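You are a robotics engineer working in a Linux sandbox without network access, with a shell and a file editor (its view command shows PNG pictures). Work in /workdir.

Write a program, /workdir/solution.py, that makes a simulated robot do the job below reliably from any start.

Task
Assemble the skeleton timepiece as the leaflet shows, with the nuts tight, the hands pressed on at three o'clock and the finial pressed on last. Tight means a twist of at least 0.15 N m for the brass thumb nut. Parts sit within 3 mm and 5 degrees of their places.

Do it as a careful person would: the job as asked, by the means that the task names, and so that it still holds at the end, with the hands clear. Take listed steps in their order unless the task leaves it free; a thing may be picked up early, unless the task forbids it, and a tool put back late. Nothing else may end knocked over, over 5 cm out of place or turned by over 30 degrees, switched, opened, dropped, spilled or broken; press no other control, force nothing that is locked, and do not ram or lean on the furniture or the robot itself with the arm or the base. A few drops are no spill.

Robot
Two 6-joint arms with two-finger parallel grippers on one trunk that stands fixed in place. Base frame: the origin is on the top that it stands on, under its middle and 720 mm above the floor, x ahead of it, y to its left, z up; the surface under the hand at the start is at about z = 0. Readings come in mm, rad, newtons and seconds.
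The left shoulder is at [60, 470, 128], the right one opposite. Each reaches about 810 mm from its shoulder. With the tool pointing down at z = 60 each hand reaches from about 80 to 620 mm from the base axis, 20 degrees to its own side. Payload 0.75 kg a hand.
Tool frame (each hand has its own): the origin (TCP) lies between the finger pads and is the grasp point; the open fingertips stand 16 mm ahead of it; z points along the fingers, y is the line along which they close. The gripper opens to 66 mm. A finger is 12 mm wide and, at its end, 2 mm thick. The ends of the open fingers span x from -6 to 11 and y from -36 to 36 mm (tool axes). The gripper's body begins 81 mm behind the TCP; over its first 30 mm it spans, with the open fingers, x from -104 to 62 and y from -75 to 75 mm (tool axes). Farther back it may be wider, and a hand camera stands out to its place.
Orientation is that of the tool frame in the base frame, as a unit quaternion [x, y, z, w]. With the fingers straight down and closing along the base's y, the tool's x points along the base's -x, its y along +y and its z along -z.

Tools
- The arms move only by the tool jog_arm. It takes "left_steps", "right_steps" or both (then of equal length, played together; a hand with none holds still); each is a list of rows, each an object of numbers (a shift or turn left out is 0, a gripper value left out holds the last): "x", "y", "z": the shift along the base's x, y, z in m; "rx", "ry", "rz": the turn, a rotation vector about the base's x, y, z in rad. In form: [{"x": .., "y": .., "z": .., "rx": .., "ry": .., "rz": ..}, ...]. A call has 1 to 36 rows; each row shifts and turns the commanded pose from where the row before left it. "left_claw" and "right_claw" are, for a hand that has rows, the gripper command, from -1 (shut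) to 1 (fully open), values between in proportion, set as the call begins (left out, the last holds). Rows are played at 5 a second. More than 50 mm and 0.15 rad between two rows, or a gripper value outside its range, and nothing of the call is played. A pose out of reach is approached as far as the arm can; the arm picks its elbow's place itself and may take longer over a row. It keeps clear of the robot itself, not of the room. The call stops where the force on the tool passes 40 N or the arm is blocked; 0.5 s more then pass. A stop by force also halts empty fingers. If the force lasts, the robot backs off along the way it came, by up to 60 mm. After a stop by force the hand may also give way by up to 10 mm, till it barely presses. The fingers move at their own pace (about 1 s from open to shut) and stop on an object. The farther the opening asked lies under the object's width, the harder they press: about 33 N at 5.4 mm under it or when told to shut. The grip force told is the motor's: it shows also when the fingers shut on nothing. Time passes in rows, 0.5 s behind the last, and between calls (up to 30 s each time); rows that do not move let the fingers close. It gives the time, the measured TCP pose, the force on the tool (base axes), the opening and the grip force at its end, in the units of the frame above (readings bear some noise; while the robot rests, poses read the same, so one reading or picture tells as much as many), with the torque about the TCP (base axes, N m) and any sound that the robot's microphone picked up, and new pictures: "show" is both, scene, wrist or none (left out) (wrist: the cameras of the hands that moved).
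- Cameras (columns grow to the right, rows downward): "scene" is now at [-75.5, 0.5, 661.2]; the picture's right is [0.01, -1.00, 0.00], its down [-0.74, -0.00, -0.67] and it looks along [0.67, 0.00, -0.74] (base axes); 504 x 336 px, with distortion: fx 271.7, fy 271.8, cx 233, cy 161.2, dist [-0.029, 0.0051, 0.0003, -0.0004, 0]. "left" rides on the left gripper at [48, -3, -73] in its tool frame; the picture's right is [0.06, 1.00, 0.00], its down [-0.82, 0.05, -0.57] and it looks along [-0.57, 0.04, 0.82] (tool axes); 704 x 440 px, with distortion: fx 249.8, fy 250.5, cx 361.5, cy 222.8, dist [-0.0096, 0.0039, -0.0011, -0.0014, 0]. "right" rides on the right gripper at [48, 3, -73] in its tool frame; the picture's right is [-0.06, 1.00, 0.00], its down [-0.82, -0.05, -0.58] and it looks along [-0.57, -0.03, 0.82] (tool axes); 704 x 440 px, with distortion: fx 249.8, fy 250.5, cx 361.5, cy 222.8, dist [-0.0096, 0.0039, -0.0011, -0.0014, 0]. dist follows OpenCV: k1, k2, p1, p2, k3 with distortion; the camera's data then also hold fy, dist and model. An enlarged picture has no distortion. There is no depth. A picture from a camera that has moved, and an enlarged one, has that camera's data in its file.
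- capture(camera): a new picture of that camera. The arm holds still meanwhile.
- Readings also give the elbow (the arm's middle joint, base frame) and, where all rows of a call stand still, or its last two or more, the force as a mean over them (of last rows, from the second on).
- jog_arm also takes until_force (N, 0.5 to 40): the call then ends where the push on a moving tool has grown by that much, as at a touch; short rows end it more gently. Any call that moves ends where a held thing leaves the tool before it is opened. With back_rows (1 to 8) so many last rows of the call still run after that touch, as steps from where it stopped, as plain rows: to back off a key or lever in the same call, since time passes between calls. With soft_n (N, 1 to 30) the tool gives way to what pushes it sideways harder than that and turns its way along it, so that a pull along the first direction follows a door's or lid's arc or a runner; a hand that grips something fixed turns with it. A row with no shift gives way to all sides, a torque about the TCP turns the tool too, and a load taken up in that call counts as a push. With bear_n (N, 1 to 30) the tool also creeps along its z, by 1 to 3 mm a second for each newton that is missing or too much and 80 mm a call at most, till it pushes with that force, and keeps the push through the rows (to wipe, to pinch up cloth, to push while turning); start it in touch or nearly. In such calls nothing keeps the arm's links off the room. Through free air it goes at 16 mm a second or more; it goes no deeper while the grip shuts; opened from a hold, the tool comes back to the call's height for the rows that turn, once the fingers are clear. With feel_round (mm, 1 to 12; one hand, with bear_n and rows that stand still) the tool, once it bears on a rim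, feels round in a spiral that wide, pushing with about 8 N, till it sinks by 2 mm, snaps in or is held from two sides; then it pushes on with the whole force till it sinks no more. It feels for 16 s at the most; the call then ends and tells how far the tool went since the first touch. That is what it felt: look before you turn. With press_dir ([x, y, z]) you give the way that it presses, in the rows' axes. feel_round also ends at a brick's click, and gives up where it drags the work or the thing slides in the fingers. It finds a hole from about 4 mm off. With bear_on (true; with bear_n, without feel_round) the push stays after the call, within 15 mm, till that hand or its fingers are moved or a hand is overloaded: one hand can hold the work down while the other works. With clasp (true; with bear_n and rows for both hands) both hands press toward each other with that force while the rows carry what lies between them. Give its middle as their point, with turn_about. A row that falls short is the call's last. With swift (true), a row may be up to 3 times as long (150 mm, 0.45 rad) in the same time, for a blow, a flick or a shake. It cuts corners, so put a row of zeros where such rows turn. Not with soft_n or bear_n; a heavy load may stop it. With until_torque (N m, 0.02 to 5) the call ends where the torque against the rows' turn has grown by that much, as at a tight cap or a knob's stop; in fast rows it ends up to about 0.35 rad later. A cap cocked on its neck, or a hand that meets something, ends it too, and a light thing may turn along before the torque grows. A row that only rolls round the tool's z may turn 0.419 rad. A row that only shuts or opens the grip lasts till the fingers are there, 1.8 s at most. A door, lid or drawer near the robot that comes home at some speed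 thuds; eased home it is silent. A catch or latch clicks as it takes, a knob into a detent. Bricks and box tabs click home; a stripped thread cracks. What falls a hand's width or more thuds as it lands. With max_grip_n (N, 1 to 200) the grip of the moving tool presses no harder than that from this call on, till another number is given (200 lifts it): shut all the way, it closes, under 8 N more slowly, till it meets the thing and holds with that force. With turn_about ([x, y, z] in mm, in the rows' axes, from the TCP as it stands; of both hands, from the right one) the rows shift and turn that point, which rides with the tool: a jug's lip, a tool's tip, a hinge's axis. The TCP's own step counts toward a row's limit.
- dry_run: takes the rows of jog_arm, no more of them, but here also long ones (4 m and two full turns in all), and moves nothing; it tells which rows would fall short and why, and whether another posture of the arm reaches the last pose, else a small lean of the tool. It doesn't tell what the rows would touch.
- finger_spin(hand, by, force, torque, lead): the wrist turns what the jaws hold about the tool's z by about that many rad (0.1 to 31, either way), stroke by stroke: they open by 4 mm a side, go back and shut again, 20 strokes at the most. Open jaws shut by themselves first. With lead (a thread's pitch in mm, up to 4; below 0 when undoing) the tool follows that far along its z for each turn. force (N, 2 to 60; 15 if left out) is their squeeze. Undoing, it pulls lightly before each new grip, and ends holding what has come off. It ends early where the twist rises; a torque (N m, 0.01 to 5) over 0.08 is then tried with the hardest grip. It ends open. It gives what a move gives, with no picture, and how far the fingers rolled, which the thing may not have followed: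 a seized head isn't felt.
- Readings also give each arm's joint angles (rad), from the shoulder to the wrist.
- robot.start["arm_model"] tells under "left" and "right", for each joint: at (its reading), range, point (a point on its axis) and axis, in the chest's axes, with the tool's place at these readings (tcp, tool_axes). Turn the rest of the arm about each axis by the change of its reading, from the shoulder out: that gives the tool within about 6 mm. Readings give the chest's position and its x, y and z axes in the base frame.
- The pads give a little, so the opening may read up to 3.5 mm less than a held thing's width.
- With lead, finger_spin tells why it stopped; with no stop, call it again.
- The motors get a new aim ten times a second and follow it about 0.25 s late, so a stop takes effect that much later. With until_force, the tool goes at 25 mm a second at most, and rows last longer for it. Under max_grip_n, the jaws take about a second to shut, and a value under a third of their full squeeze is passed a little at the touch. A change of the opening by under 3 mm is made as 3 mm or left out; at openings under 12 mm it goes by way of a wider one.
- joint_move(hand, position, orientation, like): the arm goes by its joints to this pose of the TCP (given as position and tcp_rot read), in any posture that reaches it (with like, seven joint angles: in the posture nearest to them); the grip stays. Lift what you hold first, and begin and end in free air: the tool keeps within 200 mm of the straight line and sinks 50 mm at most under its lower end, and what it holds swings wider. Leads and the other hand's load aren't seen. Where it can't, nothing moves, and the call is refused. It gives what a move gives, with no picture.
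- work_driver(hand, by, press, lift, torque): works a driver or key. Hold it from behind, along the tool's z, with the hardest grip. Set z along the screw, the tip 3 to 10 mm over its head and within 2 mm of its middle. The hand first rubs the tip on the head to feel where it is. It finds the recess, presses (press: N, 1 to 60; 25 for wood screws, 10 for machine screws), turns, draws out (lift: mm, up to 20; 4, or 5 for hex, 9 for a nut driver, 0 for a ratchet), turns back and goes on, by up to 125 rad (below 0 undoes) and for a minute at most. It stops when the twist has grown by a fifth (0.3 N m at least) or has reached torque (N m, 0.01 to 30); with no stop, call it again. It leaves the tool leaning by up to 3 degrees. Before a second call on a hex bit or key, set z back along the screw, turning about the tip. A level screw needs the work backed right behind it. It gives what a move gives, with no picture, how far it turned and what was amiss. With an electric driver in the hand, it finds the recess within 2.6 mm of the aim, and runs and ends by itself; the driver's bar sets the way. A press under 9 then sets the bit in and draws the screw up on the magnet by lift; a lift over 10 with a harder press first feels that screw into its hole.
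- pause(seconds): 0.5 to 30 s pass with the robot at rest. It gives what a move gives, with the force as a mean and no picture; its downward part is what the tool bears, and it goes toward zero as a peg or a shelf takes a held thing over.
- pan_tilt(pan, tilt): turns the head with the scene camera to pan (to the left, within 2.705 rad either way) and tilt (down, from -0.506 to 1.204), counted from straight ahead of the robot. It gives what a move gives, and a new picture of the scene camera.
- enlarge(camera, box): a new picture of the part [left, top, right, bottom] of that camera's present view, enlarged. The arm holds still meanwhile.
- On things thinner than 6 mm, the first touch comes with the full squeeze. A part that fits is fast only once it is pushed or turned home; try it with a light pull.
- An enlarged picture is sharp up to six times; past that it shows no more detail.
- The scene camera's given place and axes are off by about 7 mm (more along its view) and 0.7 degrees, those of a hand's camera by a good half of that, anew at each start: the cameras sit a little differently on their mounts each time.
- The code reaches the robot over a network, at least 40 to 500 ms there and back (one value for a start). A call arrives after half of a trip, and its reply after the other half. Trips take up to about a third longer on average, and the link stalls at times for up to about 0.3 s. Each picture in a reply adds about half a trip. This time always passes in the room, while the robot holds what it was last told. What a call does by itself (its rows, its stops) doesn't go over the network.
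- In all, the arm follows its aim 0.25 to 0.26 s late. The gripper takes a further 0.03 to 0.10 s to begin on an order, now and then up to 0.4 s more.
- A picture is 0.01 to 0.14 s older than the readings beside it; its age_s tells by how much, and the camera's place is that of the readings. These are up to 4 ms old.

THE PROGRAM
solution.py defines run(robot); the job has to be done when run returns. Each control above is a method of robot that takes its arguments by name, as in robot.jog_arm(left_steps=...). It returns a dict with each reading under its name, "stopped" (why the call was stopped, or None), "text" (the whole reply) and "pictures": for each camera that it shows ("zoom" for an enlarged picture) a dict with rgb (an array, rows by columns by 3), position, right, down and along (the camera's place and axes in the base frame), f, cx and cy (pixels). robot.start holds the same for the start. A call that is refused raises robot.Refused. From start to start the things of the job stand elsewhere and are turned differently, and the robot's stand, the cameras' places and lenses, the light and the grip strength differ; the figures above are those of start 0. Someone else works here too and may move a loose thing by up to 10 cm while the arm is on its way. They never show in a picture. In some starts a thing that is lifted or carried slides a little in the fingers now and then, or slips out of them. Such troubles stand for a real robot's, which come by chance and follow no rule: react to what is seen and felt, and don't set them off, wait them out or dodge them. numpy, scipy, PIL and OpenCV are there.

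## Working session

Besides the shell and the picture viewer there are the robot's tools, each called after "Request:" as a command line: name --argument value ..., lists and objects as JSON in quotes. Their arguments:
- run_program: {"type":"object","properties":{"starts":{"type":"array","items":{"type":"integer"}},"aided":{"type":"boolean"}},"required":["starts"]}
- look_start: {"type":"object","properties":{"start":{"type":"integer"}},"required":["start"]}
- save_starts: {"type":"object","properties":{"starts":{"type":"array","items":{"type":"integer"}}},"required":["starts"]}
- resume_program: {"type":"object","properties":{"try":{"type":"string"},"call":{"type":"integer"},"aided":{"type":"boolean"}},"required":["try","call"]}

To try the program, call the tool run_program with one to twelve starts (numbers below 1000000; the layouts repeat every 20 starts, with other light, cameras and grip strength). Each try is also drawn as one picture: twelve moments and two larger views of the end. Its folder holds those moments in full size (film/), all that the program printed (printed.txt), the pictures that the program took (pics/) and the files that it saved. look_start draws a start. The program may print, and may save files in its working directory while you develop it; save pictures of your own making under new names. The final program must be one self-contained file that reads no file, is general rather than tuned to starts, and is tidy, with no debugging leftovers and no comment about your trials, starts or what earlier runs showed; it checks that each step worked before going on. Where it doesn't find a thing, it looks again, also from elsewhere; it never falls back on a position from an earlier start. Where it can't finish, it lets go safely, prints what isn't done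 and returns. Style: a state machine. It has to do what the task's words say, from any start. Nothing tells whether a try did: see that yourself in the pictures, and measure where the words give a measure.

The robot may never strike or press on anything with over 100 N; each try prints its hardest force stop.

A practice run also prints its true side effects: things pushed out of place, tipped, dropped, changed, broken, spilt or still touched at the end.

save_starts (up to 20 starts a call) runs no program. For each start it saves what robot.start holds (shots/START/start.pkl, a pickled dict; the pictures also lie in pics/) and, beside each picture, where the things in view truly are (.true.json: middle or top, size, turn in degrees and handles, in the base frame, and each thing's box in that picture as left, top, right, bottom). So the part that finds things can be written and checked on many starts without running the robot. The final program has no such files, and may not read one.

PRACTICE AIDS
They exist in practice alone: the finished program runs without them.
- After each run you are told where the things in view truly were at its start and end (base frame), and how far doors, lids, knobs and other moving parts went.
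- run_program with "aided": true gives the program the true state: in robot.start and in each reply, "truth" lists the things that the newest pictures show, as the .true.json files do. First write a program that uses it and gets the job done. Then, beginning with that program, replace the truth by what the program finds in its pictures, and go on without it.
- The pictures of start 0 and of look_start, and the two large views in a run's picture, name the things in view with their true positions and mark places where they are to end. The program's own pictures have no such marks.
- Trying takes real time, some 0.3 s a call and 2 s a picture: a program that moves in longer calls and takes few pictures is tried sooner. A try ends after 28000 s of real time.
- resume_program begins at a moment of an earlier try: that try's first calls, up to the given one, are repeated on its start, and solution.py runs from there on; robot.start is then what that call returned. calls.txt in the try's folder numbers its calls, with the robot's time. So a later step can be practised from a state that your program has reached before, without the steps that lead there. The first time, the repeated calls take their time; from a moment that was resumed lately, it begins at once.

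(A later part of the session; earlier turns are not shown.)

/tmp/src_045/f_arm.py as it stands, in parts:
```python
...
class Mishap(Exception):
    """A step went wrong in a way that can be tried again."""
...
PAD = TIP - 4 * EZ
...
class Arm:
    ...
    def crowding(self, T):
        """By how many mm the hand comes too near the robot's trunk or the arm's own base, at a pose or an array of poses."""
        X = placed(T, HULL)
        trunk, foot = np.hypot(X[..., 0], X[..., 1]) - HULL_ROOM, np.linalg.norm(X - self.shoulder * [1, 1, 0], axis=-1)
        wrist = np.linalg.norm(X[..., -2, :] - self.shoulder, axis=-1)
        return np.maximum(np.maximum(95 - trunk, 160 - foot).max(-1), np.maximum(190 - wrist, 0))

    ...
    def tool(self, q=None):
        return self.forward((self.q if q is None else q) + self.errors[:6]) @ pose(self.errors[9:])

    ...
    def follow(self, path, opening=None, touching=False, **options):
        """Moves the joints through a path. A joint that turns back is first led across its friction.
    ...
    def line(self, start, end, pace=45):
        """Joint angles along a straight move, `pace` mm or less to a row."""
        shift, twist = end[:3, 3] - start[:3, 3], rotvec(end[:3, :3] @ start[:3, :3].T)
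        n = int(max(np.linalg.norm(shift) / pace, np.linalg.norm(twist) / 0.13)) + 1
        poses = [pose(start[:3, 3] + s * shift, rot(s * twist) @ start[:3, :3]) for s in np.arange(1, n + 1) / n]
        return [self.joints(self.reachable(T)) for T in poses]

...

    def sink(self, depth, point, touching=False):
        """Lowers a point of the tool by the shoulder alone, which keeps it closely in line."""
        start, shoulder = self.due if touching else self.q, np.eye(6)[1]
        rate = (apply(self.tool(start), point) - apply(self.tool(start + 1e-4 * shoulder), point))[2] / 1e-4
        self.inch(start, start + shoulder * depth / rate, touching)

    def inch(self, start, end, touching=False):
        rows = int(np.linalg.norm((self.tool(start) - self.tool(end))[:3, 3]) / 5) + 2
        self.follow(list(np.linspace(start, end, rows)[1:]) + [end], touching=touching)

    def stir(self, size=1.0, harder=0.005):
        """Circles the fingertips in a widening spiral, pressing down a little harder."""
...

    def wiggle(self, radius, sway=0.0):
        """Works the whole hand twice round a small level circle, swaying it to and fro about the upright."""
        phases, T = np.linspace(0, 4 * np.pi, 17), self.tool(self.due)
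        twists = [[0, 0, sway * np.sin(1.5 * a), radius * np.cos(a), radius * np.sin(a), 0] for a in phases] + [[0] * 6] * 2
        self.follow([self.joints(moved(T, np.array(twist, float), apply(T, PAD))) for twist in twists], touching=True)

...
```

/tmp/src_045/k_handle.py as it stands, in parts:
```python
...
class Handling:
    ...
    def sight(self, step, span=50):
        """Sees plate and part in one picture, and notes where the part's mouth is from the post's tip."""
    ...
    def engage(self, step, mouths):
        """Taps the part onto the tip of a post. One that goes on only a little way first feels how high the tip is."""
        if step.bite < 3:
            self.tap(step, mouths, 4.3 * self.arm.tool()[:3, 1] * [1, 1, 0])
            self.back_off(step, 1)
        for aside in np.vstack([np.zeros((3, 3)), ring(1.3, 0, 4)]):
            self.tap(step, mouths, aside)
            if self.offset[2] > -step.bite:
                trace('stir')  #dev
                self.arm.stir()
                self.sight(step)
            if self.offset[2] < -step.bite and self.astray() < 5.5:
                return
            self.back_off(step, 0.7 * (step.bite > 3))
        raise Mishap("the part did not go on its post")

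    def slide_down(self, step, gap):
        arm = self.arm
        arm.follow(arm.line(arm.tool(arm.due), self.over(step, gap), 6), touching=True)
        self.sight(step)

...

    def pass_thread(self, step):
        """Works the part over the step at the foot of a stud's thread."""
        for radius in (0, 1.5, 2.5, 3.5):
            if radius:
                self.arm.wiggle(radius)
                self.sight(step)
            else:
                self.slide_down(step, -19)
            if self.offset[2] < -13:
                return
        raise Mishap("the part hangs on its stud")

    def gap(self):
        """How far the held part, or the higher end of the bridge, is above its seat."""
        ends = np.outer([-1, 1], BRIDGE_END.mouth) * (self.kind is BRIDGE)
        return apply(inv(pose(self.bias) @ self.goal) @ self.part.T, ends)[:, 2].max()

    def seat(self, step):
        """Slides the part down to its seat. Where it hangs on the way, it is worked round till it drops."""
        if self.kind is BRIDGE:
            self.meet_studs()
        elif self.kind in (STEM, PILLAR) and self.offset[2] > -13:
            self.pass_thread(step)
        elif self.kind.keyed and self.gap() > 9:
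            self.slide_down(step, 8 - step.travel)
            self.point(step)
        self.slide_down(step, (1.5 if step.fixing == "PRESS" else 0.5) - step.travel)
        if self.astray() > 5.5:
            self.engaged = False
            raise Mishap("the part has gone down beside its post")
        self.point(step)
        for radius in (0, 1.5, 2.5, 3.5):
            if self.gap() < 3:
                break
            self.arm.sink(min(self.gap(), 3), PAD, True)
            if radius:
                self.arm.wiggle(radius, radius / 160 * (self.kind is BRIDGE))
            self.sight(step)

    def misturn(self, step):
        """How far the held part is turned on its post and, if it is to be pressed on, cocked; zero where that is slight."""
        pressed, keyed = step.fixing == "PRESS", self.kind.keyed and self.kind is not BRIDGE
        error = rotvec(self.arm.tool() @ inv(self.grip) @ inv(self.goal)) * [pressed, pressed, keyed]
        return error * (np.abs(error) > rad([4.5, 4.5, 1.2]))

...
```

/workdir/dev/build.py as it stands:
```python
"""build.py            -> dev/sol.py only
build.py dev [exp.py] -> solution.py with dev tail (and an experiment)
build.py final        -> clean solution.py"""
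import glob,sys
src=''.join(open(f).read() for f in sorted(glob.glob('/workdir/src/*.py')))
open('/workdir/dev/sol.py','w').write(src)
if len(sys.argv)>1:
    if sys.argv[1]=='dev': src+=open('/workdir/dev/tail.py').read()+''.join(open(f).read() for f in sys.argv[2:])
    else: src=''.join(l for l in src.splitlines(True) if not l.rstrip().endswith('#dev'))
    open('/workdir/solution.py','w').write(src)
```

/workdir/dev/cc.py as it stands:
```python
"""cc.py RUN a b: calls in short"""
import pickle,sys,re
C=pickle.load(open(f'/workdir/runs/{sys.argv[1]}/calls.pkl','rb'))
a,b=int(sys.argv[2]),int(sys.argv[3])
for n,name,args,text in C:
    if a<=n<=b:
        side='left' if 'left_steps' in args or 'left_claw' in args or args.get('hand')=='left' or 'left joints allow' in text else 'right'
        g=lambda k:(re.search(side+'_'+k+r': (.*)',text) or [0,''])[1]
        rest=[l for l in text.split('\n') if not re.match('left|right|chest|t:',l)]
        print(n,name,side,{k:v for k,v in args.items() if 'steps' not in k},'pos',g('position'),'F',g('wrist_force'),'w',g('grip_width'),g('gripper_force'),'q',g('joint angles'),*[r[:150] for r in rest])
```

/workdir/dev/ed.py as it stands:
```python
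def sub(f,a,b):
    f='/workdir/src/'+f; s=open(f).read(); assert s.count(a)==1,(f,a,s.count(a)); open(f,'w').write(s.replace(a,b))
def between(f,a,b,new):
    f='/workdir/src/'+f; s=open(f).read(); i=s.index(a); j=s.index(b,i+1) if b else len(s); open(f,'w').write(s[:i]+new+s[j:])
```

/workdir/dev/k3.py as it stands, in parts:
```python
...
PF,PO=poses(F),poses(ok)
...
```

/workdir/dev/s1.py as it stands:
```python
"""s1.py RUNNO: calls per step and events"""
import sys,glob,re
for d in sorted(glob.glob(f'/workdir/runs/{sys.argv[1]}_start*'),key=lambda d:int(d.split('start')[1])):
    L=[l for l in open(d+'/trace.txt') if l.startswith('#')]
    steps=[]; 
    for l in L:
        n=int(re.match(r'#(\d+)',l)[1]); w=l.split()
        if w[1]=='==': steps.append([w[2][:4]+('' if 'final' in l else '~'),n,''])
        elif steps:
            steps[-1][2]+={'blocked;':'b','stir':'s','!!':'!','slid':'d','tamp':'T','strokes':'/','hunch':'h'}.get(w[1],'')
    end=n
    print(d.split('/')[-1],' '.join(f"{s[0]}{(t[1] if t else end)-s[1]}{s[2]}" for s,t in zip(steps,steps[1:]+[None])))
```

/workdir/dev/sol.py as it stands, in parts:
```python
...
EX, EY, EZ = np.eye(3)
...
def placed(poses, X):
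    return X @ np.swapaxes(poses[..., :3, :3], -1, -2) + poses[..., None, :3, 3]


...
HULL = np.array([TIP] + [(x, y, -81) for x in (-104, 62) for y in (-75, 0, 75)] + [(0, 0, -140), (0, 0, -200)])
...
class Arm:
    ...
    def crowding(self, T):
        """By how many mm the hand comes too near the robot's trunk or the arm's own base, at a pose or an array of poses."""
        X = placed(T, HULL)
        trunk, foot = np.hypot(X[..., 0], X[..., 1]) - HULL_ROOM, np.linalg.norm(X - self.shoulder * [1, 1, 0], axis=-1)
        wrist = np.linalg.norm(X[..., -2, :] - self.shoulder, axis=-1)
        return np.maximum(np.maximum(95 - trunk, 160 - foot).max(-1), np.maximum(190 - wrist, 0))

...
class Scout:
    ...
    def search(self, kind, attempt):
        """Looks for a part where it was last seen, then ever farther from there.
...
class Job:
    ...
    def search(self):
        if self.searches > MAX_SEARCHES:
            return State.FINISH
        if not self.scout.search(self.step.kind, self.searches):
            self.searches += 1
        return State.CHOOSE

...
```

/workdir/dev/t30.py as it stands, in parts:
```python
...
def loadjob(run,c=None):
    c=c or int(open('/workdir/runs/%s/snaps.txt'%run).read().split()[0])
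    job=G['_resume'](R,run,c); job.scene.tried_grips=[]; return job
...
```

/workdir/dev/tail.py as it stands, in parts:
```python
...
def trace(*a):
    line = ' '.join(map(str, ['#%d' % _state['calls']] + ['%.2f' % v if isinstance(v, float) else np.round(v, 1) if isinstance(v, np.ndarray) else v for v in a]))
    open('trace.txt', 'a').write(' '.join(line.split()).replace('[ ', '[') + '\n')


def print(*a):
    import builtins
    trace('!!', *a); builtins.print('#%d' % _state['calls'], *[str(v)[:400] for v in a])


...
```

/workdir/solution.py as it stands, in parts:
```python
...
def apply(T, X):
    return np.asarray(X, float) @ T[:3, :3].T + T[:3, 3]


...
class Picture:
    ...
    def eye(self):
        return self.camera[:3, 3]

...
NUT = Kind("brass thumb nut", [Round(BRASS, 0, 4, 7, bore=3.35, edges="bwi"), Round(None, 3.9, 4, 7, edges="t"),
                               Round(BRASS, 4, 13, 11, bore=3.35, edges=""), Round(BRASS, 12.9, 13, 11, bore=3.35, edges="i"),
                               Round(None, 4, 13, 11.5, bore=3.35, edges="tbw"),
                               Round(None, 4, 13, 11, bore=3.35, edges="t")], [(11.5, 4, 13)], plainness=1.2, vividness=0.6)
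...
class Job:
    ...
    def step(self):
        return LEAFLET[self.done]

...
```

```bash
cd /workdir; cat src/d_parts.py | sed -n 60,169p; cat > dev/s4.py <<'E'
import sys,glob,re,collections
st=collections.defaultdict(lambda:[0,0,0,0])
for run in sys.argv[1:]:
  for f in sorted(glob.glob('/workdir/runs/%s_start*/trace.txt'%run)):
    L=open(f).read().splitlines(); kind=None
    for i,l in enumerate(L):
        m=re.search(r'== (.*?) (left|right) (final|relay)',l)
        if m:
            kind=m.group(1)
            if m.group(3)=='final': st[kind][0]+=1
        if l.endswith(' stir') or l.endswith(' rub'):
            st[kind][1 if l.endswith('stir') else 3]+=1
            nxt=[x for x in L[i+1:i+6] if 'blocked' in x]
            if l.endswith('stir') and not (nxt and int(nxt[0].split()[0][1:])-int(l.split()[0][1:])<=2): st[kind][2]+=1
for k,v in st.items(): print(k,'inserts',v[0],'stirs',v[1],'stirs ok',v[2],'rubs',v[3])
E
python dev/s4.py 043 045; python dev/s1.py 045 | tail -22 | cut -c1-200
```

```text
            Round(STEEL, top - 9, top - 3, 7.5, edges="")]
    return Kind(name, arbor(top - 2) + disc, [(5.75, top, 44), (5.75, 0, top - 9)], plainness=plainness, balance=11 + top / 2)


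def pointer(name, half_width, shoulder, length):
    blade = [(5.5, -half_width), (shoulder, -half_width), (length, 0), (shoulder, half_width), (5.5, half_width)]
    return Kind(name, [Slab(DARK, 0, 1.5, blade, 1), Round(DARK, 0, 10, 6.2, bore=2.5)], [(6.2, 0, 10)], keyed=True, plainness=0.9)


def anchor_arms():
    pieces = [(5, -2.2), (16.4, 10.9), (15.4, 14.9), (3.3, -0.1)], [(16.4, 10.9), (19.6, 18.4), (15.4, 19.4), (15.4, 14.9)]
    pieces += tuple([(-x, y) for x, y in piece[::-1]] for piece in pieces)
    return [Slab(DARK, 27.9, 31.7, piece) for piece in pieces]


def disc_mark(z, r, at=(0, 0)):
    return Round(DARK, z - 0.1, z + 0.01, r, edges="t", at=at)


BARREL = Kind("mainspring barrel", [Round(BRASS, 0, 12, 25, bore=2.5, edges="bwi"), Round(BRASS, 12, 14, 28.8, edges=""),
                                    Round(None, 12, 14, 29.8, edges="tb"), Round(None, 12, 14.01, 27.8, edges="t"),
                                    arbor(14)[1]], [(5.75, 14, 44), (25, 0, 12)], plainness=1.1, vividness=0.75, balance=9)
CENTRE = wheel("center wheel", BRASS, 19, 26.8, 24.8, 22)
THIRD = wheel("third wheel", BRASS, 23, 22.8, 20.8, 18)
FOURTH = wheel("fourth wheel", BRASS, 27, 19.8, 17.8, 15)
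ESCAPE = wheel("escape wheel", STEEL, 31, 14.2, 12.2, 10, 0.87)
ANCHOR = Kind("pallet anchor", arbor(28) + [Round(STEEL, 43.9, 44, 5.75, bore=2.5, edges="")] + anchor_arms(),
              [(5.75, 32, 44), (5.75, 0, 28)], keyed=True, vividness=0.36)
STEM = Kind("bell stem", [Round(DARK, 0, 50, 8, bore=3.5)], [(8, 0, 50)], reversible=True, vividness=0.38)
PILLAR = Kind("brass pillar", [Round(BRASS, 0, 4, 9, bore=3.5), Round(BRASS, 4, 41, 7, edges="w"),
                               Round(BRASS, 41, 45, 9, bore=3.5)], [(7, 5, 40)], reversible=True, plainness=0.9)
BELL = Kind("steel bell", [Round(None, 0, 8, 26, edges="bw"), Round(STEEL, 8, 14, 24, 22, edges=""),
                           Round(STEEL, 14, 19.9, 22, 10, edges=""), disc_mark(20, 3.7)], [(26, 0, 8)],
            plainness=1.15, vividness=0.8)
BRIDGE = Kind("bridge bar", [Slab(BRASS, 0, 8, rectangle(10, 124), 3)]
              + [Hole(DARK, 0, 8, r, at=(0, y)) for r, y in ((3.4, 112), (3.1, 32), (3.4, -112))], [(10, 0, 8)], keyed=True)
NUT = Kind("brass thumb nut", [Round(BRASS, 0, 4, 7, bore=3.35, edges="bwi"), Round(None, 3.9, 4, 7, edges="t"),
                               Round(BRASS, 4, 13, 11, bore=3.35, edges=""), Round(BRASS, 12.9, 13, 11, bore=3.35, edges="i"),
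                               Round(None, 4, 13, 11.5, bore=3.35, edges="tbw"),
                               Round(None, 4, 13, 11, bore=3.35, edges="t")], [(11.5, 4, 13)], plainness=1.2, vividness=0.6)
DIAL = Kind("clock face", [Round(None, 0, 4, 6, edges=""), Round(BRASS, 4, 13, 28),
                           Round(STEEL, 13, 13.4, 27.05, edges="t"), disc_mark(13.4, 2.96)], [(28, 4, 13)], keyed=True, vividness=0.7)
HOUR = pointer("hour hand", 2.5, 11.9, 16.9)
MINUTE = pointer("minute hand", 1.5, 18.2, 26.2)
FINIAL = Kind("finial", [Round(BRASS, 0, 8.5, 6.55, bore=2.5, edges="bwi"), Round(BRASS, 8.5, 11, 6.55, 6.02, edges="tw"),
                         Round(BRASS, 11, 12.4, 6.02, 3.5, edges="w"), Round(BRASS, 12.4, 13, 3.5, 1, edges="")], [(6.5, 0, 9)],
              plainness=0.88)
POINTED = (ANCHOR, HOUR, MINUTE)

# The plate's frame has its origin in the middle of the brass sheet, on top. Its pins stand in a row along y.
ROW = -22
BELL_STUD = (38, -50)
STUDS = [(ROW, 118), (ROW, -106), BELL_STUD]
TALL_PIN = (ROW, 38)
STUD_TOP, PIN_TOP, TALL_PIN_TOP = 62.7, 40, 90
MAT, TABLE, PLATE_LEVEL = 10, 0, 36


def pin(at, top):
    return [Round(STEEL, 0, top - 2, 2, edges="bw", at=at), Round(STEEL, top - 2, top, 2, 0.9, edges="tw", at=at)]


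def stud(at):
    return [Round(STEEL, 0, 52, 3, edges="bw", at=at), Round(STEEL, 52, STUD_TOP - 0.6, 3, edges="w", at=at),
            Round(STEEL, STUD_TOP - 0.6, STUD_TOP, 3, 2.4, edges="t", at=at)]


PLATE_BODY = [Slab(BRASS, -22, -5, rectangle(72.2, 134.4), 8), Slab(BRASS, -1.4, 0, rectangle(65.05, 127.55), 4)]
PLATE_POSTS = sum([pin((ROW, y), PIN_TOP) for y in (75, 4, -26, -53, -80)] + [stud(at) for at in STUDS],
                  pin(TALL_PIN, TALL_PIN_TOP))
PLATE = Kind("plate", PLATE_BODY + PLATE_POSTS, keyed=True)
SHEET, POSTS = Kind("sheet", PLATE_BODY[1:]), Kind("posts", PLATE_POSTS)
KINDS = [BARREL, CENTRE, THIRD, FOURTH, ESCAPE, ANCHOR, STEM, PILLAR, BELL, NUT, DIAL, HOUR, MINUTE, FINIAL]


class Step:
    """One step of the leaflet: which part goes on which post, how high it sits, and which way it points.

    `mouth` is how high in the part its bore begins, `bite` how deep the post has to go in to be surely in the bore.
    """

    def __init__(self, kind, post, top, height, yaw=0, fixing="SEAT", mouth=0, bore=(0, 0), bite=3.5):
        self.kind, self.fixing, self.bite = kind, fixing, bite
        self.tip = np.array([*post, top], float)
        self.mouth = np.array([*bore, mouth], float)
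        self.seat = pose([*post, height], rot(EZ * rad(yaw))) @ pose([-bore[0], -bore[1], 0])
        self.travel = top - height - mouth


BRIDGE_MIDDLE = Step(BRIDGE, TALL_PIN, TALL_PIN_TOP, 45, bore=(0, 32), bite=5.5)
BRIDGE_END = Step(BRIDGE, STUDS[1], STUD_TOP, 45, bore=(0, -112))
LEAFLET = [
    Step(BARREL, (ROW, 75), PIN_TOP, 0),
    Step(CENTRE, TALL_PIN, TALL_PIN_TOP, 0),
    Step(THIRD, (ROW, 4), PIN_TOP, 0),
    Step(FOURTH, (ROW, -26), PIN_TOP, 0),
    Step(ESCAPE, (ROW, -53), PIN_TOP, 0),
    Step(ANCHOR, (ROW, -80), PIN_TOP, 0),
    Step(STEM, BELL_STUD, STUD_TOP, 0),
    *[Step(PILLAR, post, STUD_TOP, 0) for post in STUDS[:2]],
    Step(BELL, BELL_STUD, STUD_TOP, 33, mouth=17),
    BRIDGE_MIDDLE,
    *[Step(NUT, post, STUD_TOP, 53, fixing="SCREW", bite=1.9) for post in STUDS],
    Step(DIAL, TALL_PIN, TALL_PIN_TOP, 49, mouth=4),
    Step(HOUR, TALL_PIN, TALL_PIN_TOP, 63, yaw=-90, fixing="PRESS"),
    Step(MINUTE, TALL_PIN, TALL_PIN_TOP, 73, fixing="PRESS"),
    Step(FINIAL, TALL_PIN, TALL_PIN_TOP, 83, fixing="PRESS", bite=1.9),
]


mainspring barrel inserts 17 stirs 2 stirs ok 1 rubs 0
center wheel inserts 17 stirs 3 stirs ok 2 rubs 0
third wheel inserts 17 stirs 1 stirs ok 0 rubs 0
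fourth wheel inserts 16 stirs 4 stirs ok 3 rubs 0
escape wheel inserts 17 stirs 4 stirs ok 3 rubs 0
pallet anchor inserts 15 stirs 3 stirs ok 2 rubs 0
bell stem inserts 17 stirs 0 stirs ok 0 rubs 0
brass pillar inserts 30 stirs 0 stirs ok 0 rubs 0
steel bell inserts 15 stirs 0 stirs ok 0 rubs 0
bridge bar inserts 16 stirs 8 stirs ok 5 rubs 0
brass thumb nut inserts 45 stirs 36 stirs ok 21 rubs 0
clock face inserts 14 stirs 4 stirs ok 3 rubs 0
hour hand inserts 15 stirs 3 stirs ok 3 rubs 0
minute hand inserts 12 stirs 1 stirs ok 0 rubs 0
finial inserts 12 stirs 2 stirs ok 1 rubs 0
045_start44 main29s cent28 thir29 four36 esca29 pall~24 pall38 bell20!! bell45 bras29 bras~21 bras44! stee36 brid42 bras127b/ bras161bs/ bras20!! bras~31h bras130bs/ cloc45 hour73 minu~19 minu41 fini7
045_start54 main30 cent31 thir39 four14!h four~29h four35 esca36s pall35! bell43 bras39 bras~20 bras34 stee42 brid43 bras166bsbsbsbds/ bras189bsbsbsbsbs/ bras166bs/ cloc40 hour40 minu~23 minu42 fini47
045_start55 main33 cent33 thir14!h thir29 four35s esca39 pall36 bell37 bras33 bras54! stee36 brid79 bras~25 bras142bs/ bras121bs/ bras154b/ cloc~20 cloc35s hour~20 hour45!s minu~23 minu36 fini52b!
045_start58 main42d cent14!h cent~29h cent35 thir35 four31s esca12!h esca37s pall38 bell35! bras30 bras~12! bras~14! bras~20 bras34 stee35 brid142sbds! bras171b/ bras138bs/ bras132b/ cloc35 hour51 min
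045_start59 main34 cent27 thir27 four37! esca43! pall35s bell39 bras41 bras~23 bras29 stee36 brid47 bras135b/ bras141bs/ bras193b/ cloc~19 cloc27 hour54 minu38 fini40b!
045_start72 main25 cent28 thir41sb four34 esca40s pall33 bell37 bras29 bras~21 bras41 stee33 brid44! bras~20 bras154b/ bras152bs/ bras180bs/ cloc~17!h cloc~22 cloc32 hour~24 hour37 minu~20 minu32 fini
045_start73 main88h cent41s thir32 four25 esca35 pall32 bell25! bell40 bras32 bras~19 bras28 stee31 brid80s bras124b/ bras132bsbsbsbsbsbsbsb! bras126bs/ bras165b/ cloc26 hour41 minu42 fini50b!
045_start77 main37 cent30 thir37 four38 esca41 pall41 bell42 bras35 bras~21 bras31 stee30 brid54 bras171!b/ bras125b/ bras162b/ cloc32 hour~20 hour53 minu~23 minu61sb fini55b!
```

```bash
cd /workdir; awk '/== brass thumb nut/{n++} n==2' runs/045_start73/trace.txt | grep -v "stroke\|wring\|find\|reach" | cut -c1-130 | grep -B1 -A1 "blocked\|stir\|==\|!!\|held\|shut" | grep -v "^--" | head -70;  awk '/== brass thumb nut/{n++} n==3' runs/045_start73/trace.txt | grep -v "stroke\|wring\|find\|reach" | cut -c1-130 | head -24
```

```text
#783 == brass thumb nut right final cost 1.56 pitch 0 h 7.33 from [318.8 -328.3 16.5] 0 to [398.6 -104.1 89. ] 0
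#795 shut 20.40 23.00 [0.7 0.5 -0.5] [-2.1 -0.5 -0.7]
#800 held 1.03 pad [-0.3 -0.2 0.7] turn [0.1 0.4 0. ] opening 20.40
#800 plate 0.91 345 [-0.2 -0.1 -1.5] [0.2 -0.1 0.6]
#800 offset [1.8 1.5 22.3] tilt [-0. 0.5 -0.1] [8.6 11.7 2.4]
#802 held 0.87 pad [0.2 0.1 -0.6] turn [0. -0.6 -0. ] opening 20.40
#802 offset [1.4 -0.6 8.1] tilt [0.3 -0.3 0.1] [9.2 10.8 0.1]
#810 offset [-3.5 0.8 2.9] tilt [0.5 1.2 -0. ] [-6.3 -8. 9.2]
#810 blocked; bias [-0.2 -1.2 2.9]
#812 offset [-3.6 3. 6.8] tilt [0.3 0.5 -0. ] [8.4 9.6 1.3]
#818 offset [-0.7 -0.9 0.1] tilt [0.2 1.6 0. ] [-6.6 -7.3 8.8]
#818 stir
#820 offset [0.7 0.4 0. ] tilt [-0.1 1.6 0.1] [1.7 3.2 14.8]
#820 blocked; bias [-0.2 -1.2 2.9]
#822 offset [0.9 0.1 5.3] tilt [-0.2 1.1 0.1] [8.2 9.2 -0.3]
#828 offset [-0.5 -0.7 -0.1] tilt [0.3 2. 0. ] [-5.4 -6.2 8.2]
#828 stir
#830 offset [0.3 0.1 -0. ] tilt [0.4 1.9 0. ] [-4.7 -5.1 9.8]
#830 blocked; bias [-0.2 -1.2 2.9]
#832 offset [0.4 -0.4 5.5] tilt [-0. 1.5 0. ] [10.2 9.9 0.3]
#838 offset [-1.4 -0.3 -0. ] tilt [0.3 2.5 -0.2] [-7.5 -6.1 8.9]
#838 stir
#840 offset [0.5 1.2 -0.1] tilt [-0.3 2.3 -0. ] [-2.4 -2.7 12. ]
#840 blocked; bias [-0.2 -1.2 2.9]
#842 offset [-1.2 -0.6 2.9] tilt [-0.1 2.3 -0.1] [3.7 5. -3. ]
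#850 offset [1.1 -0.1 0.1] tilt [0.6 1.6 -0. ] [-3.1 -4.2 9.4]
#850 stir
#852 offset [1.7 0.3 0. ] tilt [0.7 1.9 0.1] [-0.5 -1.2 13.7]
#852 blocked; bias [-0.2 -1.2 2.9]
#854 offset [1.5 -0.3 7.3] tilt [0.4 1.1 0.1] [10.4 11.5 1.3]
#862 offset [0.9 0.3 0. ] tilt [0.8 1.6 -0.1] [-3.2 -5.2 9.3]
#862 stir
#864 offset [1.4 0.7 -0.2] tilt [0.8 1.6 -0.1] [3.9 2.8 14.9]
#864 blocked; bias [-0.2 -1.2 2.9]
#866 offset [1.5 0.4 4.7] tilt [0.5 1.1 -0.1] [7.2 6.5 -1. ]
#874 offset [-2.1 -1.2 0.1] tilt [1.3 2.4 -0.2] [-2.8 -3.5 9.7]
#874 stir
#876 offset [-0.8 -0.1 -0.2] tilt [1. 2.5 -0.1] [0.5 0.9 14.9]
#876 blocked; bias [-0.2 -1.2 2.9]
#878 offset [-1.1 0.8 6.2] tilt [1.1 1.5 -0.2] [8.6 10. 0.7]
#888 offset [-0.7 -2.4 0.1] tilt [1. 3. -0.1] [-6.6 -8.1 8.4]
#888 stir
#890 offset [0.7 -1.1 0.1] tilt [0.7 2.7 -0. ] [-4.8 -6.5 10.7]
#890 blocked; bias [-0.2 -1.2 2.9]
#892 offset [-1.2 -2.9 2.7] tilt [0.9 3. -0.1] [2. 2.4 -3. ]
#892 !! step 13, insert: the part did not go on its post
#897 held 0.88 pad [-0.1 0.1 3.5] turn [-0.5 0.1 -0. ] opening 20.40
#915 == brass thumb nut right final cost 1.56 pitch 0 h 7.33 from [328.5 -257.7 16.5] 0 to [393.8 -105.1 89. ] 0
#924 shut 21.40 23.00 [0.3 0.1 -0.1] [-4.5 -3.9 0.2]
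#929 held 0.99 pad [-0.5 -0.2 0.9] turn [0.3 0. 0. ] opening 21.40
#929 plate 0.91 348 [3.7 1.1 -1.3] [0.3 -0.3 0.6]
#929 offset [-2.1 1. 22.1] tilt [-0.2 0.1 0.4] [0. 2. 3.2]
#931 held 0.86 pad [0.3 0.1 -0.6] turn [-0.1 -0.2 -0. ] opening 21.40
#931 offset [0.2 0.8 8.3] tilt [0.2 0. 0.1] [-0.1 1.3 3.9]
#933 offset [-3.7 -0.3 13.3] tilt [0.9 0.1 -0.1] [8. 7.3 -1.5]
#935 offset [-4.8 -0.8 4.4] tilt [1.4 1.2 -0.2] [-5.6 -5.2 -0.7]
#937 offset [-4.3 -0.5 2.6] tilt [1.3 0.6 -0.2] [-5.7 -7.2 8.8]
#937 blocked; bias [-0.2 -1.2 2.6]
#939 offset [-4. 1. 8.5] tilt [0.7 0.1 -0.2] [10.1 11.1 0.4]
#941 held 0.89 pad [0.3 -0.1 -0.5] turn [0.6 0.8 0. ] opening 20.40
#941 offset [0.7 -0.5 7.1] tilt [-1.3 -0. 0.1] [6.4 7.6 1.6]
#943 offset [-1.3 -0.7 7.2] tilt [-1. -0. 0.] [-1.5 -0.3 -1.8]
#945 offset [0.8 -0.6 6.7] tilt [-0.8 -0.3 0.1] [-3. -1.8 0.3]
#947 offset [-0.1 -0.9 4.5] tilt [-0.7 0. 0.1] [-5.1 -5.5 -1. ]
#949 offset [-0.3 -0.6 0.1] tilt [-0.5 0.1 0. ] [-7.8 -6.9 7.8]
#949 stir
#951 held 0.88 pad [-0.1 0. -0.1] turn [-0.2 -1.3 -0. ] opening 20.40
#951 offset [1.2 0.9 -5.1] tilt [0.3 -0.4 0.2] [-3.8 -4.6 5. ]
#966 shut 21.10 23.00 [-0.7 0. -0.1] [4.1 2.8 5.2]
#973 shut 21.80 23.00 [1. 0.6 -1. ] [-5.8 -7.7 -0.4]
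#978 shut 21.10 23.00 [0.4 0.6 1.1] [0.2 1.4 0.5]
```

```bash
cd /workdir; awk '/^#4[5-9][0-9] |^#50[0-9] /' runs/045_start58/trace.txt | cut -c1-220 | head -32; cd dev; python cc.py 045_start58 462 469 | cut -c1-330
```

```text
#451 plate 0.96 242 [0.5 -0.1 -0.9] [0.7 0.3 0.5]
#451 offset [-1.4 0.6 20.5] tilt [0.5 0.1 0. ] [3.3 -1.7 2.2]
#453 offset [-0.3 0.3 9.5] tilt [-0.1 0.6 -0.2] [0.7 0.9 1.7]
#455 offset [-1.1 0.6 -8.6] tilt [-0.7 -1.9 -0.1] [-3.7 3.3 -0.3]
#457 offset [-0. 0.1 -20.2] tilt [-0. -0.5 0.1] [6. -7.2 0.2]
#459 plate 0.56 137 [-0.1 0. 0.1] [0.7 0.1 0.4]
#459 offset [0.2 0.5 -62.8] tilt [0.2 -0.1 0. ] [-0.4 -1.1 4.1]
#463 plate 0.58 75 [0.4 -0.1 0.7] [0.7 0.2 0.4]
#463 check 0.93 [0.4 -0.4 -0.6] [0.4 0.5 0. ] [([346.0, 118.0, 59.0], -13.0, 0)]
#464 == brass pillar left relay cost 9.01 pitch -40 h 17.00 from [175.4 382.6 32.5] 0 to [240. -180. 10.] 0
#467 find 0.91 [173.8 380.6 10.3] [-1.6 -2. 0.3] 0.34
#468 !! step 9, pick: the arm fell short of its way
#476 == brass pillar left relay cost 9.38 pitch -40 h 17.00 from [174.5 382.4 32.5] 0 to [240. -180. 10.] 0
#479 find 0.86 [173.5 383.7 9.4] [-1. 1.3 -0.6] 0.46
#481 find 0.84 [173.7 383.8 9.9] [0.2 0.1 0.5] 0.42
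#482 !! step 9, pick: the arm fell short of its way
#490 == brass pillar left relay cost 10.78 pitch -40 h 17.00 from [174.5 382.3 32.5] 0 to [240. -180. 10.] 0
#493 find 0.87 [174.5 382.3 9.7] [0. -0. -0.3] 0.28
#495 find 0.81 [174.5 382.2 9.8] [-0.1 -0.1 0.1] 0.28
#497 reach 2 0.60 [0.5 -0.8 -0.2] -1.52
#499 shut 12.70 14 [-0.2 0.1 -0.2] [1.3 -0.3 2.1]
462 jog_arm left {} pos [348.8, 122.5, 90.2] F [0.3, -0.4, -4.7] w 22.0 0.1 q [0.794, 0.311, 0.0, 1.639, 0.213, 1.084, 2.082]
464 jog_arm left {} pos [347.4, 123.3, 168.0] F [1.5, -0.7, -3.4] w 22.0 0.0 q [0.794, 0.236, 0.0, 1.478, 0.199, 1.311, 2.122]
465 jog_arm left {'left_claw': -0.18181818181818177} pos [162.0, 373.1, 173.8] F [1.2, -5.3, 0.0] w 27.0 0.2 q [1.379, -0.475, 0.0, 2.346, -0.429, 1.758, -0.789]
466 jog_arm left {} pos [164.2, 377.7, 85.7] F [-1.2, -1.0, 2.7] w 27.0 0.1 q [1.368, -0.291, 0.0, 2.548, -0.436, 1.428, -0.634]
468 jog_arm left {} pos [161.7, 372.6, 72.9] F [1.1, -0.7, 3.0] w 27.0 0.0 q [1.389, -0.237, 0.0, 2.557, -0.435, 1.379, -0.585]
469 jog_arm left {'left_claw': -0.18181818181818177} pos [161.7, 372.5, 72.4] F [1.9, -0.4, 3.0] w 27.0 0.1 q [1.391, -0.236, 0.0, 2.559, -0.435, 1.375, -0.583]
```

```bash
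cd /workdir; cat dev/ed.py; cat dev/t30.py; grep -n "crowding" src/*.py; cat >> dev/k3.py <<'E'
for name,(Ts,sh,el) in (('fail',PF),('ok',PO)):
    X=placed(Ts,HULL); 
    d=np.linalg.norm(X-(sh*[1,1,0]+40*EZ)[:,None],axis=-1); d0=np.linalg.norm(X-(sh*[1,1,0])[:,None],axis=-1)
    Y=placed(Ts,np.array([[0,0,-40],[0,0,-81],[0,0,-140.]])); e=np.linalg.norm(Y-(sh*[1,1,0]+40*EZ)[:,None],axis=-1)
    if name=='fail': print(d.round(), d0.round(), e.round())
    else: print(np.sort(d,0)[:8].round(), np.sort(e,0)[[0,2,5,10,20,40,80]].round())
E
cd dev; python k3.py | tail -42
```

```text
def sub(f,a,b):
    f='/workdir/src/'+f; s=open(f).read(); assert s.count(a)==1,(f,a,s.count(a)); open(f,'w').write(s.replace(a,b))
def between(f,a,b,new):
    f='/workdir/src/'+f; s=open(f).read(); i=s.index(a); j=s.index(b,i+1) if b else len(s); open(f,'w').write(s[:i]+new+s[j:])
"""t30.py RUNNO starts...: offline plan of all steps from the first choose snapshot; prints costly ones"""
from lg import *
src=open('/workdir/solution.py').read(); G={}; exec(src,G); G['trace']=lambda *a:None
class R: start={}; Refused=Exception
def loadjob(run,c=None):
    c=c or int(open('/workdir/runs/%s/snaps.txt'%run).read().split()[0])
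    job=G['_resume'](R,run,c); job.scene.tried_grips=[]; return job
def tilt(T): return round(np.degrees(angle(T[:3,2],EZ)))
def chain_for(job,P,st):
    chain=[]; S=job.scene; S.tried_grips=[]
    for k in range(6):
        t=time.process_time()
        m=min((G['plan_move'](job.scout.arms,S,p,st,k) for p in P),key=lambda m:m.cost)
        chain.append('%s%d/%.0f'%(m.arm.side[0],round(np.degrees(m.hold.pitch)) if m.hold else 999,m.cost))
        if time.process_time()-t>6: chain[-1]+='{%.0fs}'%(time.process_time()-t)
        if m.final or not m.hold: break
        a=tilt(m.goal); rest=min(m.part.kind.ways_to_lay(),key=lambda w:abs(np.degrees(w[0])-a))[1]
        chain[-1]+='(t%d>%d>%d)'%(tilt(m.part.T),a,round(np.degrees(rest)))
        T=m.goal
        if abs(np.degrees(rest)-a)>1:
            ax=unit(cross(EZ,T[:3,2])); Rn=rot(ax*(rest-rad(a)))@T[:3,:3]; k_=m.part.kind
            lvl=apply(T,k_.core)[:,2].min(); mid=apply(T,k_.centre); mid[2]=lvl-((k_.core-k_.centre)@Rn[2]).min(); T=pose(mid-Rn@k_.centre,Rn)
        m.part.T=T; P=[m.part]
    return m,'>'.join(chain)
if __name__=='__main__':
  for s in sys.argv[2:]:
    run='%s_start%s'%(sys.argv[1],s); job=loadjob(run); sc=job.scout; S=job.scene; out=[]; t=time.time()
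    for st in G['LEAFLET']:
        P=[p for p in S.parts if p.kind is st.kind and not p.mounted]
        if not P: out.append('MISSING '+st.kind.name); continue
        m,c=chain_for(job,P,st)
        out.append(st.kind.name[:4]+':'+c)
        m.part.T,m.part.mounted=S.plate.T@st.seat,True
        if st.fixing=='SCREW':
            mv,sp=G['plan_strokes'](sc.arms,S,m.part,m.part.T); out[-1]+='[%s%d,%d]'%(mv.arm.side[0],np.degrees(mv.hold.pitch)+.5,len(sp))
    print(run,' '.join(out),'%.0fs'%(time.time()-t),flush=True)
src/f_arm.py:93:    def crowding(self, T):
src/i_grasp.py:62:                       + 80 * stretch ** 2 + 0.15 * np.abs(q[:, 5]) + 0.02 * arm.crowding(poses[able]) ** 2)
src/j_scout.py:44:            clear = hand[:, 2].min() > CARRY_HEIGHT and arm.crowding(T) < 10
040_start13 439
040_start13 448
044_start38 432
044_start38 446
045_start58 468
045_start58 482
[[167.  73. 127. 196. 194. 220. 266. 202. 243.]
 [166.  72. 126. 195. 193. 219. 264. 201. 241.]
 [163. 293. 252. 229. 202. 136.  86. 198. 238.]
 [158. 288. 247. 224. 200. 134.  83. 195. 236.]
 [150. 263. 203. 156. 256. 194. 145. 219. 266.]
 [145. 158. 202. 260. 151. 197. 256. 223. 271.]
 [141. 171. 211. 266. 156. 198. 256. 230. 281.]
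 [151. 275. 218. 175. 250. 185. 132. 219. 266.]] [[184. 108. 151. 213. 229. 252. 293. 237. 280.]
 [183. 106. 150. 212. 228. 251. 292. 236. 278.]
 [179. 320. 284. 264. 217. 159. 121. 230. 271.]
 [173. 315. 278. 259. 214. 156. 119. 227. 269.]
 [158. 279. 222. 181. 277. 221. 178. 250. 300.]
 [154. 185. 224. 278. 185. 223. 277. 255. 306.]
 [152. 184. 220. 273. 192. 227. 279. 257. 309.]
 [156. 279. 222. 180. 271. 212. 167. 243. 292.]] [[163. 173. 202.]
 [162. 172. 201.]
 [161. 170. 198.]
 [156. 166. 195.]
 [161. 180. 219.]
 [160. 182. 223.]
 [162. 186. 230.]
 [162. 181. 219.]]
[[142. 162. 179. 147. 156. 135. 149. 220. 261.]
 [144. 163. 179. 147. 160. 135. 149. 220. 262.]
 [144. 163. 180. 148. 160. 165. 153. 227. 264.]
 [144. 168. 180. 148. 167. 165. 155. 228. 264.]
 [144. 169. 180. 150. 169. 168. 167. 234. 264.]
 [144. 169. 181. 152. 170. 169. 167. 236. 264.]
 [144. 171. 183. 152. 170. 169. 168. 238. 264.]
 [146. 172. 183. 153. 170. 169. 169. 238. 268.]] [[161. 181. 220.]
 [162. 185. 227.]
 [170. 192. 236.]
 [176. 198. 238.]
 [184. 215. 252.]
 [207. 237. 260.]
 [233. 252. 278.]]
```

```bash
cd /workdir/dev; cat > /tmp/e1.py <<'E'
from ed import *
sub('f_arm.py','''        wrist = np.linalg.norm(X[..., -2, :] - self.shoulder, axis=-1)
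        return np.maximum(np.maximum(95 - trunk, 160 - foot).max(-1), np.maximum(190 - wrist, 0))''',
'''        palm = np.linalg.norm(T[..., :3, 3] - 40 * T[..., :3, 2] - self.shoulder * [1, 1, 0] - 40 * EZ, axis=-1)
        return np.maximum(np.maximum(95 - trunk, 160 - foot).max(-1), np.maximum(195 - palm, 0))''')
sub('f_arm.py','''    def sink(self, depth, point, touching=False):
        """Lowers a point of the tool by the shoulder alone, which keeps it closely in line."""
        start, shoulder = self.due if touching else self.q, np.eye(6)[1]
        rate = (apply(self.tool(start), point) - apply(self.tool(start + 1e-4 * shoulder), point))[2] / 1e-4
        self.inch(start, start + shoulder * depth / rate, touching)
''','''    def lowering(self, point):
        """The change of the joints that lowers a point of the tool by 1 mm: of the shoulder alone, which keeps it closely in line."""
        nudge = 1e-4 * np.eye(6)[1]
        return nudge / (apply(self.tool(), point) - apply(self.tool(self.q + nudge), point))[2]

    def sink(self, depth, point, touching=False):
        start = self.due if touching else self.q
        self.inch(start, start + depth * self.lowering(point), touching)
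''')
sub('f_arm.py','''    def wiggle(self''','''    def rub(self, size):
        """Takes the load off the hand and lets it grow again slowly, while the wrist rocks and sways.

        A part that bears on a post is thus drawn across the post's middle time and again.
        """
        s = np.linspace(0, 1, 33)
        shifts = np.outer(8 * s, self.lowering(PAD))
        shifts[:, 3:5] = size * np.c_[0.014 * np.sin(4 * np.pi * s), 0.017 * np.sin(14 * np.pi * s)]
        self.follow([self.q] * 2 + list(self.q + shifts) + [self.q + shifts[-1]], touching=True)

    def wiggle(self''')
between('k_handle.py','    def pass_thread','    def gap(self)','')
sub('k_handle.py','''    def seat(self, step):
        """Slides the part down to its seat. Where it hangs on the way, it is worked round till it drops."""
''','''    def work_down(self, step, gap, slack):
        """Rubs a part that hangs on its post, as on the step at the foot of a thread, till it drops; tells whether it has."""
        for size in (1.3, 1.7, 1, 2, 1.5):
            if self.gap() < step.travel + gap + slack:
                break
            trace('hang', self.gap(), 'rub')  #dev
            self.arm.rub(size)
            self.slide_down(step, gap)
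        return self.gap() < step.travel + gap + slack

    def seat(self, step):
        """Slides the part down to its seat."""
''')
sub('k_handle.py','''            self.pass_thread(step)
''','''            self.slide_down(step, -19)
            if not self.work_down(step, -19, 6):
                raise Mishap("the part hangs on its stud")
''')
between('k_handle.py','''        for radius in (0, 1.5, 2.5, 3.5):
            if self.gap() < 3:''','    def misturn','''        if self.gap() > 3:
            self.arm.sink(3, PAD, True)
            self.sight(step)
        self.work_down(step, -step.travel, 3)

''')
sub('k_handle.py','''                self.arm.stir()
                self.sight(step)
            if self.offset[2] < -step.bite and''','''                self.arm.rub(0.9) if self.kind is NUT else self.arm.stir()
                self.sight(step)
            if self.offset[2] < -step.bite and''')
E
python /tmp/e1.py 2>&1 || PYTHONPATH=. python /tmp/e1.py; cd ..; python dev/build.py dev; python dev/lint.py solution.py | tail -5; python dev/build.py; cd dev; python t30.py 045 58 73 | cut -c1-700
```

```text
Traceback (most recent call last):
  File "/tmp/e1.py", line 1, in <module>
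    from ed import *
ModuleNotFoundError: No module named 'ed'
unused local tag in _snap
undefined _experiment in _main
unused globals ['Hole', 'PLATE_MARKS', 'stud']
read, never set ['_getframe', 'as_matrix', 'as_quat', 'as_rotvec', 'co_name', 'f_code', 'format_exc', 'from_euler', 'from_matrix', 'from_quat', 'getsize', 'open', 'path', 'print', 'process_time', 'read', 'time', 'write']
set, never read ['__getattr__', '_defaults', 'check', 'choose', 'finish', 'leave', 'locate', 'pick', 'recover', 'regrip', 'relay', 'screw']
045_start58 main:l0/0 cent:l0/0 thir:l0/1 four:l10/1 esca:l20/4 pall:l20/5 bell:r10/1 bras:l-10/1 bras:l-40/10(t0>0>0)>r-10/1 stee:r10/4 brid:l10/2 bras:l30/7[l0,26] bras:r0/2[r0,26] bras:r0/2[r0,26] cloc:r20/4 hour:r20/18{18s} minu:r-20/12 fini:r-10/9 41s
045_start73 main:l10/1 MISSING center wheel thir:l10/1 four:l-20/4 esca:l20/5 pall:l30/10 bell:r10/1 bras:l-10/1 bras:l-10/1(t0>0>0)>r-10/1 stee:r10/5 brid:l10/3 bras:l30/7[l0,26] bras:r0/2[r0,26] bras:r10/2[r20,13] cloc:r20/8 hour:r30/7{21s}(t0>0>0)>l0/8 minu:r-20/13 fini:r20/10 45s
```

```bash
cd /workdir/dev; cat > /tmp/t.py <<'E'
from t30 import *
job=loadjob('045_start58',464); S=job.scene
st=G['LEAFLET'][8]
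P=[p for p in S.parts if p.kind is st.kind and not p.mounted]
for i in range(3):
    m=G['plan_move'](job.scout.arms,S,P[0],st,0); T=m.part.T@m.flip@m.grip
    print(m.cost,np.degrees(m.hold.pitch),T[:3,3].round(),T[:3,2].round(2),[m.arm.crowding(G['raised'](T,h)).round() for h in (0,20,40,80,150)])
    S.tried_grips.append(T)
E
PYTHONPATH=. python /tmp/t.py; cat stop.txt
```

```text
99 99 120
Traceback (most recent call last):
  File "/tmp/t.py", line 1, in <module>
    from t30 import *
  File "/workdir/dev/t30.py", line 2, in <module>
    from lg import *
  File "/workdir/dev/lg.py", line 3, in <module>
    from sol import *
  File "/workdir/dev/sol.py", line 11, in <module>
    import cv2
ModuleNotFoundError: No module named 'cv2'
```

```bash
cd /workdir/dev; PYTHONPATH=.:$PYTHONPATH python /tmp/t.py
```

```text
10.26411090353413 -40.0 [181. 375.  35.] [-0.36  0.54 -0.77] [np.float64(16.0), np.float64(11.0), np.float64(5.0), np.float64(0.0), np.float64(0.0)]
12.484880979721805 -40.0 [185. 381.  35.] [-0.63  0.13 -0.77] [np.float64(16.0), np.float64(12.0), np.float64(6.0), np.float64(0.0), np.float64(0.0)]
14.099087820219937 50.0 [178. 376.  37.] [-0.29  0.71 -0.64] [np.float64(16.0), np.float64(11.0), np.float64(6.0), np.float64(0.0), np.float64(0.0)]
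```

```bash
cd /workdir; echo "99 99 150" > dev/stop.txt; rm -rf /tmp/src_046; cp -r src /tmp/src_046; python dev/build.py dev; python -c "import ast;ast.parse(open('solution.py').read())"
```

```text
(no output)
```

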